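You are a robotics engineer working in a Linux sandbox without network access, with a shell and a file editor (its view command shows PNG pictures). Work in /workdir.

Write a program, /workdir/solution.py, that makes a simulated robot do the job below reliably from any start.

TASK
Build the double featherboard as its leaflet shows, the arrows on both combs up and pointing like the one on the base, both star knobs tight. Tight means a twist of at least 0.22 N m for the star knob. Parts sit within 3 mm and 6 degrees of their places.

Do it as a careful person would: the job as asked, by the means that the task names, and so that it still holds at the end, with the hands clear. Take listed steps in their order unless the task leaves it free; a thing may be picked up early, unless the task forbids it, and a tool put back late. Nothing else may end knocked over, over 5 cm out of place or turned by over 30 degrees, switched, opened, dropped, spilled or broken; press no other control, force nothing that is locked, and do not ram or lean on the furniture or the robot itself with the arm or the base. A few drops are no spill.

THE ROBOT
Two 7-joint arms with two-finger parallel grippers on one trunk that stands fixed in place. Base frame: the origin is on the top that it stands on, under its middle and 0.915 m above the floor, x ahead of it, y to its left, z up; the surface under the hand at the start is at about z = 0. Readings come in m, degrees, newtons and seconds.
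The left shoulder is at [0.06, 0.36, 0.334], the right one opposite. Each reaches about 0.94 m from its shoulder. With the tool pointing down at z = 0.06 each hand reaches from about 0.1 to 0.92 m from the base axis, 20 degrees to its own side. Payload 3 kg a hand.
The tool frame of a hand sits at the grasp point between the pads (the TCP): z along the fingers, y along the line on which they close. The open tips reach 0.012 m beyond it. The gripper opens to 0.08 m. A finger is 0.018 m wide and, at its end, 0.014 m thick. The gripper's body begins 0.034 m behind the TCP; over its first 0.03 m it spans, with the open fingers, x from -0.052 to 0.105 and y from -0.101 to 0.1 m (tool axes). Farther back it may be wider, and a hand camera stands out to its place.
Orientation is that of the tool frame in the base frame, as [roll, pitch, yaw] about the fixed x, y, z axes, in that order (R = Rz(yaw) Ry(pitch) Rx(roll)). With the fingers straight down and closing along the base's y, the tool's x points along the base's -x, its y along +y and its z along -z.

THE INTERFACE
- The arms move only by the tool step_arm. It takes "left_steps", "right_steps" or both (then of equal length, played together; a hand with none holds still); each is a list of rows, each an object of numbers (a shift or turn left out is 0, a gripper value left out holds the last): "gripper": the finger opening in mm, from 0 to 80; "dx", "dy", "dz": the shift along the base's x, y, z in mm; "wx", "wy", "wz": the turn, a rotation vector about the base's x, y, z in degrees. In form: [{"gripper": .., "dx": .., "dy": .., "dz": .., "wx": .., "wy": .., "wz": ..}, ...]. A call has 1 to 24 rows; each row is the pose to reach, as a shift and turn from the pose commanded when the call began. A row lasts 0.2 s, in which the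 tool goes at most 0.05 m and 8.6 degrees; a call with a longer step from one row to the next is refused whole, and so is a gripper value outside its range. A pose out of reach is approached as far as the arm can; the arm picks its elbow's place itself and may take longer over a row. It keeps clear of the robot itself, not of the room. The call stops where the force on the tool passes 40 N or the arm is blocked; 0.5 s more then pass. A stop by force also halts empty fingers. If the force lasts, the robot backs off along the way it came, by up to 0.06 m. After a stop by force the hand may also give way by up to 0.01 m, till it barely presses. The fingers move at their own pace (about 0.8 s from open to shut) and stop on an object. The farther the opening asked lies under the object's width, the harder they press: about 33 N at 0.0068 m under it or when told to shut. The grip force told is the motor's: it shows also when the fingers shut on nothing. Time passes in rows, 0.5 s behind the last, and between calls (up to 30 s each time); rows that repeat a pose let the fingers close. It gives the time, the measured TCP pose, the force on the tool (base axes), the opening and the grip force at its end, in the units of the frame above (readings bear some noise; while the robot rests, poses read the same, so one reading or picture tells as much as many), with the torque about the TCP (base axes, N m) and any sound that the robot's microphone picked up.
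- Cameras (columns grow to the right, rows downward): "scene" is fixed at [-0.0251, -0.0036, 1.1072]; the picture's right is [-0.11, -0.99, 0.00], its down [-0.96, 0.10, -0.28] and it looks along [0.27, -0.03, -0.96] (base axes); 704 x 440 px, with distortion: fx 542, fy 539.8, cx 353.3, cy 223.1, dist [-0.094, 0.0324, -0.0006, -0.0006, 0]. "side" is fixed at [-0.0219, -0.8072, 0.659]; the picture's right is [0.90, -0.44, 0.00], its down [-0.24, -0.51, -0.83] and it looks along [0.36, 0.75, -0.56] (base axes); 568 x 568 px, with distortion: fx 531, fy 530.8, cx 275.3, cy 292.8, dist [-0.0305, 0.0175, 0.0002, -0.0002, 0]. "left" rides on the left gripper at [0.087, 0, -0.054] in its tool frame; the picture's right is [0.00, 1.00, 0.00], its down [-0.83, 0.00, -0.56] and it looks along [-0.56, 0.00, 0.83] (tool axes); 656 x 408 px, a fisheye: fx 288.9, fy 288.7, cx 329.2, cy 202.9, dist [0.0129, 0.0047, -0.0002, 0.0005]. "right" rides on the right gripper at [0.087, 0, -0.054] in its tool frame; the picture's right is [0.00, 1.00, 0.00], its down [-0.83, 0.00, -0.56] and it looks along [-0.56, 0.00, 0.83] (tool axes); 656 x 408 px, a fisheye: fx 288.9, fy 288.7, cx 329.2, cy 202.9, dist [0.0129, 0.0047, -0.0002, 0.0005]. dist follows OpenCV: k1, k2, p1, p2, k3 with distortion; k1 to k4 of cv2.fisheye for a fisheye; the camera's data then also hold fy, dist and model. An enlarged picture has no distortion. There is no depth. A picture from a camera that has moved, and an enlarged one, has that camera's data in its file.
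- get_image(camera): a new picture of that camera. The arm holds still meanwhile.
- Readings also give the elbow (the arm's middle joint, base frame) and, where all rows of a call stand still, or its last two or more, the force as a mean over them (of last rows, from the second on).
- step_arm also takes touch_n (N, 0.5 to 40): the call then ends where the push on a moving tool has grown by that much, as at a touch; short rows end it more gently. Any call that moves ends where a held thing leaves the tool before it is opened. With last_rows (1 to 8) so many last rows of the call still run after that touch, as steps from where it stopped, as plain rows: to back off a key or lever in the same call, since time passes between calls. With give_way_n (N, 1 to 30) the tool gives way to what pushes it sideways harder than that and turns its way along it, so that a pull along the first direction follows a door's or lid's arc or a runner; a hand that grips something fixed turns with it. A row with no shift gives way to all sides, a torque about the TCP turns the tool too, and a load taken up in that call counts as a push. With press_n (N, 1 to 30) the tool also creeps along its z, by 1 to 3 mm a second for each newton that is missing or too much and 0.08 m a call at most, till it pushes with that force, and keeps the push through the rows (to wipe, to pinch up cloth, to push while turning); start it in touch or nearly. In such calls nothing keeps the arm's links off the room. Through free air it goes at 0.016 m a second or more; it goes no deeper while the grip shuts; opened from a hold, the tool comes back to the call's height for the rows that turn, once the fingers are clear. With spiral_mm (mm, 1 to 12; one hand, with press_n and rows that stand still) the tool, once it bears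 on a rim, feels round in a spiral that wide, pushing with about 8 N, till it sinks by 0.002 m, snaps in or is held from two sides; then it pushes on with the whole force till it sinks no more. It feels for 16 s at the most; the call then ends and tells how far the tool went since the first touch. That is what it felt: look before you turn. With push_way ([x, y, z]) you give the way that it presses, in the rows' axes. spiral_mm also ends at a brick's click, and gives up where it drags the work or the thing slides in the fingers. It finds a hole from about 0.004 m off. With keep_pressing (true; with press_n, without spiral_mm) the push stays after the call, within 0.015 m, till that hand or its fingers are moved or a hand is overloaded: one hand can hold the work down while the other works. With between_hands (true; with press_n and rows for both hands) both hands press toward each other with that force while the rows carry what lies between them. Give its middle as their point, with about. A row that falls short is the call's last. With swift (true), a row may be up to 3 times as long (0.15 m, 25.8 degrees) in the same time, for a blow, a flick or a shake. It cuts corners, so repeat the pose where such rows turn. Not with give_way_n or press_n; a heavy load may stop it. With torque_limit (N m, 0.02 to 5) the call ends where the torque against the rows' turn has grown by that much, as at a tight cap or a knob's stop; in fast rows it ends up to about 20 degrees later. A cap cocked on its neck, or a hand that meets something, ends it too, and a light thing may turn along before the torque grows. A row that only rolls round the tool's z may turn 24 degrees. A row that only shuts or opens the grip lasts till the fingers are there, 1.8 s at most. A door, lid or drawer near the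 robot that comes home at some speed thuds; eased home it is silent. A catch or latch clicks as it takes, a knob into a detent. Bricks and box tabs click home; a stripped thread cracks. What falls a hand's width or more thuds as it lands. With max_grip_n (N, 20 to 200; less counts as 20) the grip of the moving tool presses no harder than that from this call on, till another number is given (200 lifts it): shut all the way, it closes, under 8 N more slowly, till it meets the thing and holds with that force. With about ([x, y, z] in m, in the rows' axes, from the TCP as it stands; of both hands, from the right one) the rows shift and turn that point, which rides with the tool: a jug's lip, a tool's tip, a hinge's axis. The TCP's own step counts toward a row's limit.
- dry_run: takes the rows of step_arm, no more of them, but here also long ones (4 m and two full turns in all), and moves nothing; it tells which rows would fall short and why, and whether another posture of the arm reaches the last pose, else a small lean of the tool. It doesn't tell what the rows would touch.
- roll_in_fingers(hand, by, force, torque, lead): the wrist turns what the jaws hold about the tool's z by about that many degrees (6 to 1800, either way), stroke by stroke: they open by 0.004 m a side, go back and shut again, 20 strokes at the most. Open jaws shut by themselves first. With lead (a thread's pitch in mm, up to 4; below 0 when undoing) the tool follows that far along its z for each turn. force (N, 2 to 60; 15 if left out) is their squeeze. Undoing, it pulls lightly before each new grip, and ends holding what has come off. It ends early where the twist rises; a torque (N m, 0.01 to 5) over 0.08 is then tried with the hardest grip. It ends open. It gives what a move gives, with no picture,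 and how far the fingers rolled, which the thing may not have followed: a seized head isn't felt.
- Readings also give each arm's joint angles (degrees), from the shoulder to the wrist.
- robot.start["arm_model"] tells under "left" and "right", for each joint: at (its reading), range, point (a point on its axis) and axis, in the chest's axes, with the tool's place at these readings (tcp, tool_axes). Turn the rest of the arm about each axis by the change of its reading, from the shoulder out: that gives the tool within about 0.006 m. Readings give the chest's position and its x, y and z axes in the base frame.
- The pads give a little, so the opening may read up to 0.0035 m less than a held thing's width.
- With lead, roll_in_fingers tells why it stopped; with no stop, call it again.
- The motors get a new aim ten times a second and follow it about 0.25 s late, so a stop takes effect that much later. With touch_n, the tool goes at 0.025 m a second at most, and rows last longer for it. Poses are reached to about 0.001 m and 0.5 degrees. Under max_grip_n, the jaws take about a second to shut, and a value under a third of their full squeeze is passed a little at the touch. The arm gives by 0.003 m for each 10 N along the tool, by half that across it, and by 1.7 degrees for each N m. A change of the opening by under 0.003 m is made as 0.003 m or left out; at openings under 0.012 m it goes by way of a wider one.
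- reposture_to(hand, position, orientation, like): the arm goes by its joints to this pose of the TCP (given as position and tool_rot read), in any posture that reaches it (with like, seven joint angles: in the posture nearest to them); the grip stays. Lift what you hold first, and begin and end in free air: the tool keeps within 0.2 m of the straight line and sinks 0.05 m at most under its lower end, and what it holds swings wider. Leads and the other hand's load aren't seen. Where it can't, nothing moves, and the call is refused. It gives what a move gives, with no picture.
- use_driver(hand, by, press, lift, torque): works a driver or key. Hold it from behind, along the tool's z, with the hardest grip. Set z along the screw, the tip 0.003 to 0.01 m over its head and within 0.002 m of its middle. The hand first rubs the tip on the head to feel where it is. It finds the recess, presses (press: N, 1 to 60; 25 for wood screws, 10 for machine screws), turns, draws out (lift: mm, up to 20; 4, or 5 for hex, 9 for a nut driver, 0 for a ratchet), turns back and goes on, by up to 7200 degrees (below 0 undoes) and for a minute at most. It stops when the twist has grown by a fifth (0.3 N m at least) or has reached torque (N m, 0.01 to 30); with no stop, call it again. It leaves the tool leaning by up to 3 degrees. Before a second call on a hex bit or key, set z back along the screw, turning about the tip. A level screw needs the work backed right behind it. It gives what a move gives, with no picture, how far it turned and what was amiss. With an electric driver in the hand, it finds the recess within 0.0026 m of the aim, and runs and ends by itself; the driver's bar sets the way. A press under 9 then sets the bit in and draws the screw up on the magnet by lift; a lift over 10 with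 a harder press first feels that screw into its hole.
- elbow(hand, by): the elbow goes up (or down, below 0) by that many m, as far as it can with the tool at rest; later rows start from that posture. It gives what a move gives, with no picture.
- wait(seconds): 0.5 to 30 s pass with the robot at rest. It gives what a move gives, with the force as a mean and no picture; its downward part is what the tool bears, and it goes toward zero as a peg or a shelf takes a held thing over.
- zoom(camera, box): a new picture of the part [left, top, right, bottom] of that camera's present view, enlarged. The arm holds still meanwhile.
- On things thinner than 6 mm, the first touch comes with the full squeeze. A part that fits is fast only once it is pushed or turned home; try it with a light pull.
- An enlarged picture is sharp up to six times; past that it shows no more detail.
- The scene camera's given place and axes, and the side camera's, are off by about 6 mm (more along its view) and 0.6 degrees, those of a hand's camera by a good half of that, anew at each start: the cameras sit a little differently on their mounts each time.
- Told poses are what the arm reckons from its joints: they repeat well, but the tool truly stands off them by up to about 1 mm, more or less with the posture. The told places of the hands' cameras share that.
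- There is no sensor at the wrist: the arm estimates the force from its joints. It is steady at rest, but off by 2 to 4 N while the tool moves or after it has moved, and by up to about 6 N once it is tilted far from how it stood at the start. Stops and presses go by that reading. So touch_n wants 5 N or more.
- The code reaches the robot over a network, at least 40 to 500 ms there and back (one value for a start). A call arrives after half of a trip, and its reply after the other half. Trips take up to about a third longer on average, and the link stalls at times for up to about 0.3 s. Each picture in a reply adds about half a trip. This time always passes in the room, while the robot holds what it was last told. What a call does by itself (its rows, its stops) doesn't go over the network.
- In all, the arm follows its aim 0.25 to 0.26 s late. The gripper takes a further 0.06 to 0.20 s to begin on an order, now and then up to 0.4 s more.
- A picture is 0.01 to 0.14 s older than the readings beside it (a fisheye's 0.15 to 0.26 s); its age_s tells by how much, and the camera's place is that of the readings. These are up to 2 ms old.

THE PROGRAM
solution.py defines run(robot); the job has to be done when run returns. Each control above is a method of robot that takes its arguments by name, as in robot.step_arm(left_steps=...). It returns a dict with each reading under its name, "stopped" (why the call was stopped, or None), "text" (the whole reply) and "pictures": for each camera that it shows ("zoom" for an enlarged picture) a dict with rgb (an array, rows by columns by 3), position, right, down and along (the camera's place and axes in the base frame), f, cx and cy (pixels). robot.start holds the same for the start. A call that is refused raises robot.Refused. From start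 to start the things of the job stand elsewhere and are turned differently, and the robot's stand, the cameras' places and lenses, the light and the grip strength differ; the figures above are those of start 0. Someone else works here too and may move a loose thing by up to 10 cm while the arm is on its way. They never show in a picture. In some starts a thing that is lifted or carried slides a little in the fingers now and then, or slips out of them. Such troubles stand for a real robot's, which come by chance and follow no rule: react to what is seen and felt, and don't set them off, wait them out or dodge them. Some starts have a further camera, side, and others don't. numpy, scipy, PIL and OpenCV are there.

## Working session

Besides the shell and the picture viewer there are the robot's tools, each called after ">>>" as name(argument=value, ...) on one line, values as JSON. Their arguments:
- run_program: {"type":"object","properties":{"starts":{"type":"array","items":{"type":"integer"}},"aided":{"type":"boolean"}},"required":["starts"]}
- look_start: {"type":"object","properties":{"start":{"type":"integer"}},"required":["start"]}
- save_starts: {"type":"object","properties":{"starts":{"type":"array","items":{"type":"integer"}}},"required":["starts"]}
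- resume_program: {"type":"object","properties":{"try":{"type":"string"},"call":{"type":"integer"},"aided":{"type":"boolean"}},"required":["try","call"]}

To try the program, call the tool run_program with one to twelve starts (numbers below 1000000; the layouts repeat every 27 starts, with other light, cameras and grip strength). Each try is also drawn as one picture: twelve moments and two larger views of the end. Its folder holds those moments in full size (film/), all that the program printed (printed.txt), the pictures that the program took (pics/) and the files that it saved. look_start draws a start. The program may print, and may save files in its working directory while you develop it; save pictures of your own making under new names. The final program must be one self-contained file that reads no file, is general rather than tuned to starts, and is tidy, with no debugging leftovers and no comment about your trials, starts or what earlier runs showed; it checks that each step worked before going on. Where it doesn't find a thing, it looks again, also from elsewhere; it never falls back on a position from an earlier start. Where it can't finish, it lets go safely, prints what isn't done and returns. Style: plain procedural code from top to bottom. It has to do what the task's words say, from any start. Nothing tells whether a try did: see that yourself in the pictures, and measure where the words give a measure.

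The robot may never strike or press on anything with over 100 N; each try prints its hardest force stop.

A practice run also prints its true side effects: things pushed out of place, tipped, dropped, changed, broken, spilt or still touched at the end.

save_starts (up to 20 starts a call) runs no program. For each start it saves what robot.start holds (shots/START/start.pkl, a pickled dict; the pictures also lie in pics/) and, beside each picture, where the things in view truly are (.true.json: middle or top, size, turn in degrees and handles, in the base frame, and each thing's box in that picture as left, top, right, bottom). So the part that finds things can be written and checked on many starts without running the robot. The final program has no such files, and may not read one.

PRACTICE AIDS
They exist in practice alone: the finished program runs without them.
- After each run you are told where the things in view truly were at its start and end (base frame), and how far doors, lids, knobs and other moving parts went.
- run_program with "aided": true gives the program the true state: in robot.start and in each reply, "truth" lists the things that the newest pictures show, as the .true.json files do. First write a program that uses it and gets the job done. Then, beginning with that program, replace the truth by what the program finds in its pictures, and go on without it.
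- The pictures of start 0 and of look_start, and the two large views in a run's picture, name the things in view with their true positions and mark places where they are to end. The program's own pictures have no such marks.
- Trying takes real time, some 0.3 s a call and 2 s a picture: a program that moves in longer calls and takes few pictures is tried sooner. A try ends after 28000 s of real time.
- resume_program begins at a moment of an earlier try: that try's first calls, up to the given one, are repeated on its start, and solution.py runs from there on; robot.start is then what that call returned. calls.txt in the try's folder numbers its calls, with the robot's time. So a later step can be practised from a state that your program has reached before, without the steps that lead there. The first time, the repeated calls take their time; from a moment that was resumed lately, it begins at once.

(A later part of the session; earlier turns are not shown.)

>>> run_program(starts=[168,170,171,173,174,175])

```text
start 168: the program ran to its end; ended at 1239 s after 743 calls; force stops 0; side effects: none; picture: runs/042_start168/film.png
truly, at the start (base frame, m): maple featherboard comb middle [0.285, 0.234, 0.027], turned -90.0 degrees; aluminium spacer middle [0.335, -0.404, 0.011], turned -175.0 degrees; brass washer middle [0.27, -0.235, 0.021], turned 180.0 degrees; maple featherboard comb middle [0.415, 0.234, 0.027], turned -90.0 degrees; aluminium spacer middle [0.414, 0.112, 0.022], turned -52.0 degrees; brass washer middle [0.36, -0.235, 0.021], turned 180.0 degrees; star knob middle [0.431, -0.274, 0.024], turned 50.0 degrees; star knob middle [0.241, -0.317, 0.024], turned 80.0 degrees; featherboard leaflet middle [0.631, 0.245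, 0.133], turned -89.0 degrees; trivet leaflet middle [0.631, -0.2, 0.133], turned -90.0 degrees; ear defenders middle [0.58, -0.516, 0.041], turned -90.0 degrees; blue kit board middle [0.36, 0.0, 0.01], turned -90.0 degrees; fixings box latch middle [0.464, -0.691, 0.141], turned to 0.0 degrees (shut 0.0, open 100.0); featherboard base middle [0.287, 0.0, 0.051], turned -90.0 degrees
truly, at the end (base frame, m): maple featherboard comb middle [0.326, -0.003, 0.035], turned -91.0 degrees; aluminium spacer middle [0.31, -0.046, 0.052], turned -106.0 degrees; brass washer middle [0.312, 0.044, 0.077], turned -138.0 degrees; maple featherboard comb middle [0.328, -0.002, 0.069], turned -92.0 degrees; aluminium spacer middle [0.312, 0.044, 0.052], turned -99.0 degrees; brass washer middle [0.31, -0.046, 0.077], turned 18.0 degrees; star knob middle [0.31, -0.046, 0.09], turned 116.0 degrees; star knob middle [0.312, 0.044, 0.09], turned 22.0 degrees; fixings box latch middle [0.464, -0.691, 0.141], turned to 0.0 degrees (shut 0.0, open 100.0); steel bench weight middle [0.32, -0.641, 0.101], turned -90.0 degrees; ear defenders middle [0.58, -0.516, 0.041], turned -90.0 degrees; dowel box lid middle [0.32, -0.641, 0.068], turned -96.0 degrees; featherboard leaflet middle [0.631, 0.245, 0.133], turned -89.0 degrees; trivet leaflet middle [0.631, -0.2, 0.133], turned -90.0 degrees; dowel box middle [0.32, -0.641, 0.03], turned -96.0 degrees; hinge middle [0.53, -0.745, 0.093], turned -90.0 degrees
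truly, parts that move: fixings box latch turns from 0 (shut) to 100 (open) degrees: 0 at the start, 0 to 0 on the way, 0 at the end
{'first spacer': [(-0.012, 0.007)], 'second spacer': [(0.017, -0.015)], 'first washer': [(0.019, -0.012)], 'second washer': [(0.008, 0.018)], 'first knob': [(0.007, 0.017)]}
At the first spacer: dropped on purpose
At the second spacer: dropped on purpose
At the first washer: dropped on purpose
At the second washer: dropped on purpose
At the first knob: the left hand got no proper hold of a knob
At the first knob: dropped on purpose
The featherboard is built and both knobs are tight.

start 170: the program ran to its end; ended at 1428 s after 689 calls; force stops 0; side effects: none; picture: runs/042_start170/film.png
truly, at the start (base frame, m): maple featherboard comb middle [0.285, 0.284, 0.027], turned -90.0 degrees; aluminium spacer middle [0.188, -0.127, 0.011], turned 90.0 degrees; brass washer middle [0.27, -0.185, 0.021], turned -180.0 degrees; maple featherboard comb middle [0.415, 0.284, 0.027], turned -90.0 degrees; aluminium spacer middle [0.193, 0.099, 0.01], turned -54.0 degrees; brass washer middle [0.36, -0.185, 0.021], turned -180.0 degrees; star knob middle [0.424, -0.113, 0.024], turned 62.0 degrees; star knob middle [0.452, -0.039, 0.024], turned 97.0 degrees; trivet leaflet middle [0.631, -0.15, 0.133], turned -90.0 degrees; featherboard leaflet middle [0.631, 0.29, 0.133], turned -90.0 degrees; blue kit board middle [0.36, 0.05, 0.01], turned -90.0 degrees; ear defenders middle [0.58, -0.466, 0.041], turned -90.0 degrees; featherboard base middle [0.287, 0.05, 0.051], turned -90.0 degrees
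truly, at the end (base frame, m): maple featherboard comb middle [0.326, 0.048, 0.035], turned -90.0 degrees; aluminium spacer middle [0.31, 0.004, 0.052], turned -82.0 degrees; brass washer middle [0.31, 0.094, 0.077], turned 128.0 degrees; maple featherboard comb middle [0.326, 0.048, 0.069], turned -91.0 degrees; aluminium spacer middle [0.31, 0.094, 0.052], turned -113.0 degrees; brass washer middle [0.31, 0.004, 0.077], turned -70.0 degrees; star knob middle [0.311, 0.094, 0.09], turned -121.0 degrees; star knob middle [0.311, 0.004, 0.09], turned -110.0 degrees; fixings box latch middle [0.464, -0.641, 0.141], turned to 0.0 degrees (shut 0.0, open 100.0); steel bench weight middle [0.32, -0.591, 0.101], turned -90.0 degrees; ear defenders middle [0.58, -0.466, 0.041], turned -90.0 degrees; dowel box lid middle [0.32, -0.591, 0.068], turned -96.0 degrees; featherboard leaflet middle [0.631, 0.29, 0.133], turned -90.0 degrees; dowel box middle [0.32, -0.591, 0.03], turned -96.0 degrees; hinge middle [0.53, -0.695, 0.093], turned -90.0 degrees; fixings box lid middle [0.53, -0.791, 0.15], turned -90.0 degrees
truly, parts that move: fixings box latch turns from 0 (shut) to 100 (open) degrees: 0 at the start, 0 to 0 on the way, 0 at the end
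{'first spacer': [(0.0, -0.017)], 'second spacer': [(0.003, 0.007)], 'first washer': [(0.024, 0.019)], 'second washer': [(0.018, -0.003)], 'first knob': [(0.02, -0.013)]}
At the first spacer: dropped on purpose
At the second spacer: dropped on purpose
At the first washer: dropped on purpose
At the second washer: dropped on purpose
At the first knob: dropped on purpose
The featherboard is built and both knobs are tight.

start 171: the program ran to its end; ended at 1516 s after 829 calls; force stops 0; side effects: none; picture: runs/042_start171/film.png
truly, at the start (base frame, m): maple featherboard comb middle [0.235, 0.334, 0.027], turned -90.0 degrees; aluminium spacer middle [0.419, 0.208, 0.022], turned 130.0 degrees; brass washer middle [0.22, -0.135, 0.021], turned 180.0 degrees; maple featherboard comb middle [0.365, 0.334, 0.027], turned -90.0 degrees; aluminium spacer middle [0.162, 0.237, 0.022], turned 18.0 degrees; brass washer middle [0.31, -0.135, 0.021], turned 180.0 degrees; star knob middle [0.349, -0.274, 0.024], turned -2.0 degrees; star knob middle [0.37, -0.157, 0.024], turned -123.0 degrees; trivet leaflet middle [0.581, -0.1, 0.133], turned -90.0 degrees; featherboard leaflet middle [0.581, 0.34, 0.133], turned -90.0 degrees; ear defenders middle [0.53, -0.416, 0.041], turned -90.0 degrees; blue kit board middle [0.31, 0.1, 0.01], turned -90.0 degrees; featherboard base middle [0.237, 0.1, 0.051], turned -90.0 degrees
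truly, at the end (base frame, m): maple featherboard comb middle [0.273, 0.1, 0.035], turned -90.0 degrees; aluminium spacer middle [0.258, 0.055, 0.052], turned 131.0 degrees; brass washer middle [0.258, 0.056, 0.077], turned 32.0 degrees; maple featherboard comb middle [0.274, 0.099, 0.069], turned -92.0 degrees; aluminium spacer middle [0.259, 0.145, 0.052], turned 166.0 degrees; brass washer middle [0.259, 0.145, 0.077], turned 137.0 degrees; star knob middle [0.259, 0.145, 0.09], turned 30.0 degrees; star knob middle [0.259, 0.055, 0.09], turned -43.0 degrees; fixings box latch middle [0.414, -0.591, 0.141], turned to 0.0 degrees (shut 0.0, open 100.0); steel bench weight middle [0.27, -0.541, 0.101], turned -90.0 degrees; featherboard leaflet middle [0.581, 0.34, 0.133], turned -90.0 degrees; ear defenders middle [0.53, -0.416, 0.041], turned -90.0 degrees; dowel box lid middle [0.27, -0.541, 0.068], turned -96.0 degrees; hinge middle [0.48, -0.645, 0.093], turned -90.0 degrees; fixings box lid middle [0.48, -0.741, 0.15], turned -90.0 degrees; dowel box middle [0.27, -0.541, 0.03], turned -96.0 degrees
truly, parts that move: fixings box latch turns from 0 (shut) to 100 (open) degrees: 0 at the start, 0 to 0 on the way, 0 at the end
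{'first spacer': [(0.008, 0.013)], 'second spacer': [(0.024, -0.011)], 'first washer': [(0.023, -0.001)], 'second washer': [(0.016, -0.012)], 'first knob': [(0.022, 0.011)]}
At the first spacer: dropped on purpose
At the second spacer: dropped on purpose
At the upper comb: a comb slipped out of the left hand
At the first washer: dropped on purpose
At the second washer: no hand can take the washer at [ 0.218 -0.14   0.012], so it was pushed
At the second washer: the washer is not where it was
At the second washer: the washer is not where it was
At the second washer: the right hand got no proper hold of a washer
At the second washer: dropped on purpose
At the first knob: a knob slipped out of the left hand
At the first knob: dropped on purpose
The featherboard is built and both knobs are tight.

start 173: the program ran to its end; ended at 1402 s after 795 calls; force stops 0; side effects: none; picture: runs/042_start173/film.png
truly, at the start (base frame, m): maple featherboard comb middle [0.235, 0.234, 0.027], turned -90.0 degrees; aluminium spacer middle [0.274, -0.406, 0.011], turned -179.0 degrees; brass washer middle [0.22, -0.235, 0.021], turned 180.0 degrees; maple featherboard comb middle [0.365, 0.234, 0.027], turned -90.0 degrees; aluminium spacer middle [0.379, -0.243, 0.022], turned -41.0 degrees; brass washer middle [0.31, -0.235, 0.021], turned 180.0 degrees; star knob middle [0.403, -0.083, 0.024], turned 144.0 degrees; star knob middle [0.219, -0.319, 0.024], turned -1.0 degrees; featherboard leaflet middle [0.587, 0.238, 0.133], turned -89.0 degrees; trivet leaflet middle [0.581, -0.2, 0.133], turned -90.0 degrees; ear defenders middle [0.53, -0.516, 0.041], turned -90.0 degrees; fixings box latch middle [0.414, -0.691, 0.141], turned to 0.0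 degrees (shut 0.0, open 100.0); steel bench weight middle [0.27, -0.641, 0.101], turned -90.0 degrees; dowel box lid middle [0.27, -0.641, 0.068], turned -96.0 degrees; blue kit board middle [0.31, 0.0, 0.01], turned -90.0 degrees; dowel box middle [0.27, -0.641, 0.03], turned -96.0 degrees
truly, at the end (base frame, m): maple featherboard comb middle [0.274, -0.002, 0.035], turned -90.0 degrees; aluminium spacer middle [0.26, -0.047, 0.052], turned 44.0 degrees; brass washer middle [0.26, 0.043, 0.077], turned -49.0 degrees; maple featherboard comb middle [0.276, -0.002, 0.069], turned -91.0 degrees; aluminium spacer middle [0.26, 0.043, 0.052], turned -115.0 degrees; brass washer middle [0.26, -0.046, 0.077], turned -91.0 degrees; star knob middle [0.26, -0.047, 0.09], turned 103.0 degrees; star knob middle [0.26, 0.043, 0.09], turned 41.0 degrees; ear defenders middle [0.53, -0.516, 0.041], turned -90.0 degrees; fixings box latch middle [0.414, -0.691, 0.141], turned to 0.0 degrees (shut 0.0, open 100.0); featherboard leaflet middle [0.587, 0.238, 0.133], turned -89.0 degrees; steel bench weight middle [0.27, -0.641, 0.101], turned -90.0 degrees; trivet leaflet middle [0.581, -0.2, 0.133], turned -90.0 degrees; dowel box lid middle [0.27, -0.641, 0.068], turned -96.0 degrees; hinge middle [0.48, -0.745, 0.093], turned -90.0 degrees; dowel box middle [0.27, -0.641, 0.03], turned -96.0 degrees
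truly, parts that move: fixings box latch turns from 0 (shut) to 100 (open) degrees: 0 at the start, 0 to 0 on the way, 0 at the end
{'first spacer': [(0.004, -0.013)], 'second spacer': [(0.007, -0.001)], 'first washer': [(0.024, 0.013)], 'second washer': [(0.028, 0.009)], 'first knob': [(0.013, 0.009)]}
At the first spacer: dropped on purpose
At the second spacer: dropped on purpose
At the first washer: dropped on purpose
At the second washer: dropped on purpose
At the first knob: dropped on purpose
The featherboard is built and both knobs are tight.

start 174: the program ran to its end; ended at 1356 s after 685 calls; force stops 0; side effects: none; picture: runs/042_start174/film.png
truly, at the start (base frame, m): maple featherboard comb middle [0.285, 0.334, 0.027], turned -90.0 degrees; aluminium spacer middle [0.306, -0.054, 0.022], turned 155.0 degrees; brass washer middle [0.27, -0.135, 0.021], turned 180.0 degrees; maple featherboard comb middle [0.415, 0.334, 0.027], turned -90.0 degrees; aluminium spacer middle [0.215, 0.165, 0.022], turned -5.0 degrees; brass washer middle [0.36, -0.135, 0.021], turned 180.0 degrees; star knob middle [0.394, -0.003, 0.024], turned 92.0 degrees; star knob middle [0.298, -0.294, 0.012], turned -100.0 degrees; featherboard leaflet middle [0.634, 0.34, 0.133], turned -90.0 degrees; trivet leaflet middle [0.631, -0.1, 0.133], turned -90.0 degrees; blue kit board middle [0.36, 0.1, 0.01], turned -90.0 degrees; featherboard base middle [0.287, 0.1, 0.051], turned -90.0 degrees
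truly, at the end (base frame, m): maple featherboard comb middle [0.324, 0.098, 0.035], turned -90.0 degrees; aluminium spacer middle [0.309, 0.144, 0.052], turned 34.0 degrees; brass washer middle [0.309, 0.144, 0.077], turned 50.0 degrees; maple featherboard comb middle [0.325, 0.098, 0.069], turned -91.0 degrees; aluminium spacer middle [0.308, 0.055, 0.052], turned -6.0 degrees; brass washer middle [0.309, 0.055, 0.077], turned -103.0 degrees; star knob middle [0.309, 0.054, 0.09], turned -103.0 degrees; star knob middle [0.31, 0.144, 0.09], turned -158.0 degrees; fixings box latch middle [0.464, -0.591, 0.141], turned to 0.0 degrees (shut 0.0, open 100.0); steel bench weight middle [0.32, -0.541, 0.101], turned -90.0 degrees; dowel box lid middle [0.32, -0.541, 0.068], turned -96.0 degrees; ear defenders middle [0.58, -0.416, 0.041], turned -90.0 degrees; featherboard leaflet middle [0.634, 0.34, 0.133], turned -90.0 degrees; hinge middle [0.53, -0.645, 0.093], turned -90.0 degrees; dowel box middle [0.32, -0.541, 0.03], turned -96.0 degrees; fixings box lid middle [0.53, -0.741, 0.15], turned -90.0 degrees
truly, parts that move: fixings box latch turns from 0 (shut) to 100 (open) degrees: 0 at the start, 0 to 0 on the way, 0 at the end
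{'first spacer': [(-0.001, -0.002)], 'second spacer': [(0.003, -0.016)], 'first washer': [(0.025, -0.006)], 'second washer': [(0.015, 0.004)], 'first knob': [(0.008, 0.015)]}
At the first spacer: dropped on purpose
At the second spacer: dropped on purpose
At the first washer: dropped on purpose
At the second washer: dropped on purpose
At the first knob: dropped on purpose
At the first knob: the right hand got no proper hold of a knob
The featherboard is built and both knobs are tight.

start 175: the program ran to its end; ended at 1517 s after 852 calls; force stops 0; side effects: none; picture: runs/042_start175/film.png
truly, at the start (base frame, m): maple featherboard comb middle [0.235, 0.184, 0.027], turned -90.0 degrees; aluminium spacer middle [0.382, 0.007, 0.022], turned 180.0 degrees; brass washer middle [0.22, -0.285, 0.021], turned 180.0 degrees; maple featherboard comb middle [0.365, 0.184, 0.027], turned -90.0 degrees; aluminium spacer middle [0.417, -0.213, 0.022], turned -131.0 degrees; brass washer middle [0.31, -0.285, 0.021], turned 180.0 degrees; star knob middle [0.223, -0.197, 0.024], turned -121.0 degrees; star knob middle [0.173, -0.443, 0.012], turned -128.0 degrees; featherboard leaflet middle [0.588, 0.218, 0.133], turned -89.0 degrees; trivet leaflet middle [0.581, -0.25, 0.133], turned -90.0 degrees; ear defenders middle [0.53, -0.566, 0.041], turned -90.0 degrees; fixings box latch middle [0.414, -0.741, 0.141], turned to 0.0 degrees (shut 0.0, open 100.0); steel bench weight middle [0.27, -0.691, 0.101], turned -90.0 degrees; blue kit board middle [0.31, -0.05, 0.01], turned -90.0 degrees; dowel box lid middle [0.27, -0.691, 0.068], turned -96.0 degrees; hinge middle [0.48, -0.795, 0.093], turned -90.0 degrees
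truly, at the end (base frame, m): maple featherboard comb middle [0.274, -0.052, 0.035], turned -89.0 degrees; aluminium spacer middle [0.26, -0.096, 0.052], turned -162.0 degrees; brass washer middle [0.259, -0.006, 0.077], turned 28.0 degrees; maple featherboard comb middle [0.276, -0.051, 0.069], turned -90.0 degrees; aluminium spacer middle [0.259, -0.006, 0.052], turned 106.0 degrees; brass washer middle [0.26, -0.095, 0.077], turned -88.0 degrees; star knob middle [0.26, -0.096, 0.09], turned -88.0 degrees; star knob middle [0.259, -0.006, 0.09], turned -84.0 degrees; featherboard leaflet middle [0.588, 0.218, 0.133], turned -89.0 degrees; trivet leaflet middle [0.581, -0.25, 0.133], turned -90.0 degrees; ear defenders middle [0.53, -0.566, 0.041], turned -90.0 degrees; fixings box latch middle [0.414, -0.741, 0.141], turned to 0.0 degrees (shut 0.0, open 100.0); steel bench weight middle [0.27, -0.691, 0.101], turned -90.0 degrees; dowel box lid middle [0.27, -0.691, 0.068], turned -96.0 degrees
truly, parts that move: fixings box latch turns from 0 (shut) to 100 (open) degrees: 0 at the start, 0 to 0 on the way, 0 at the end
{'first spacer': [(0.02, 0.002)], 'second spacer': [(0.006, -0.006)], 'first washer': [(0.021, -0.006)], 'second washer': [(0.017, 0.013)], 'first knob': [(0.012, -0.003)]}
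At the first spacer: dropped on purpose
At the second spacer: dropped on purpose
At the first washer: dropped on purpose
At the second washer: dropped on purpose
At the first knob: dropped on purpose
At the second knob: no hand can take the knob at [ 0.496 -0.12   0.007], so it was pushed
The featherboard is built and both knobs are tight.
```

```bash
cd /workdir && python3 build.py && wc -l solution.py && cp -r src src_v7 && cat build.py && ls
```

```text
2394 solution.py
import glob,sys
def build(extra='',out='/workdir/solution.py',final=False):
    s=''.join(open(f).read() for f in sorted(glob.glob('/workdir/src/[a-y]_*.py')))
    if final: s=''.join(l for l in s.splitlines(True) if '#DBG' not in l)
    s=s.rstrip('\n')+'\n'
    open(out,'w').write(s+('\n\n'+extra if extra else ''))
if __name__=='__main__':
    if sys.argv[1:]==['final']: build(final=True)
    else: build(open(sys.argv[1]).read() if len(sys.argv)>1 else '')
    build('','/workdir/core.py')
__pycache__
brief.py
build.py
core.py
dev.py
dims.py
dims2.py
dims3.py
exp
fit0.pkl
fit1.pkl
grid.py
kin.py
lib.py
log.txt
mont.py
pics
runs
shots
solution.py
src
src_v0
src_v1
src_v2
src_v3
src_v4
src_v5
src_v6
src_v7
start0
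story.sh
viz
```

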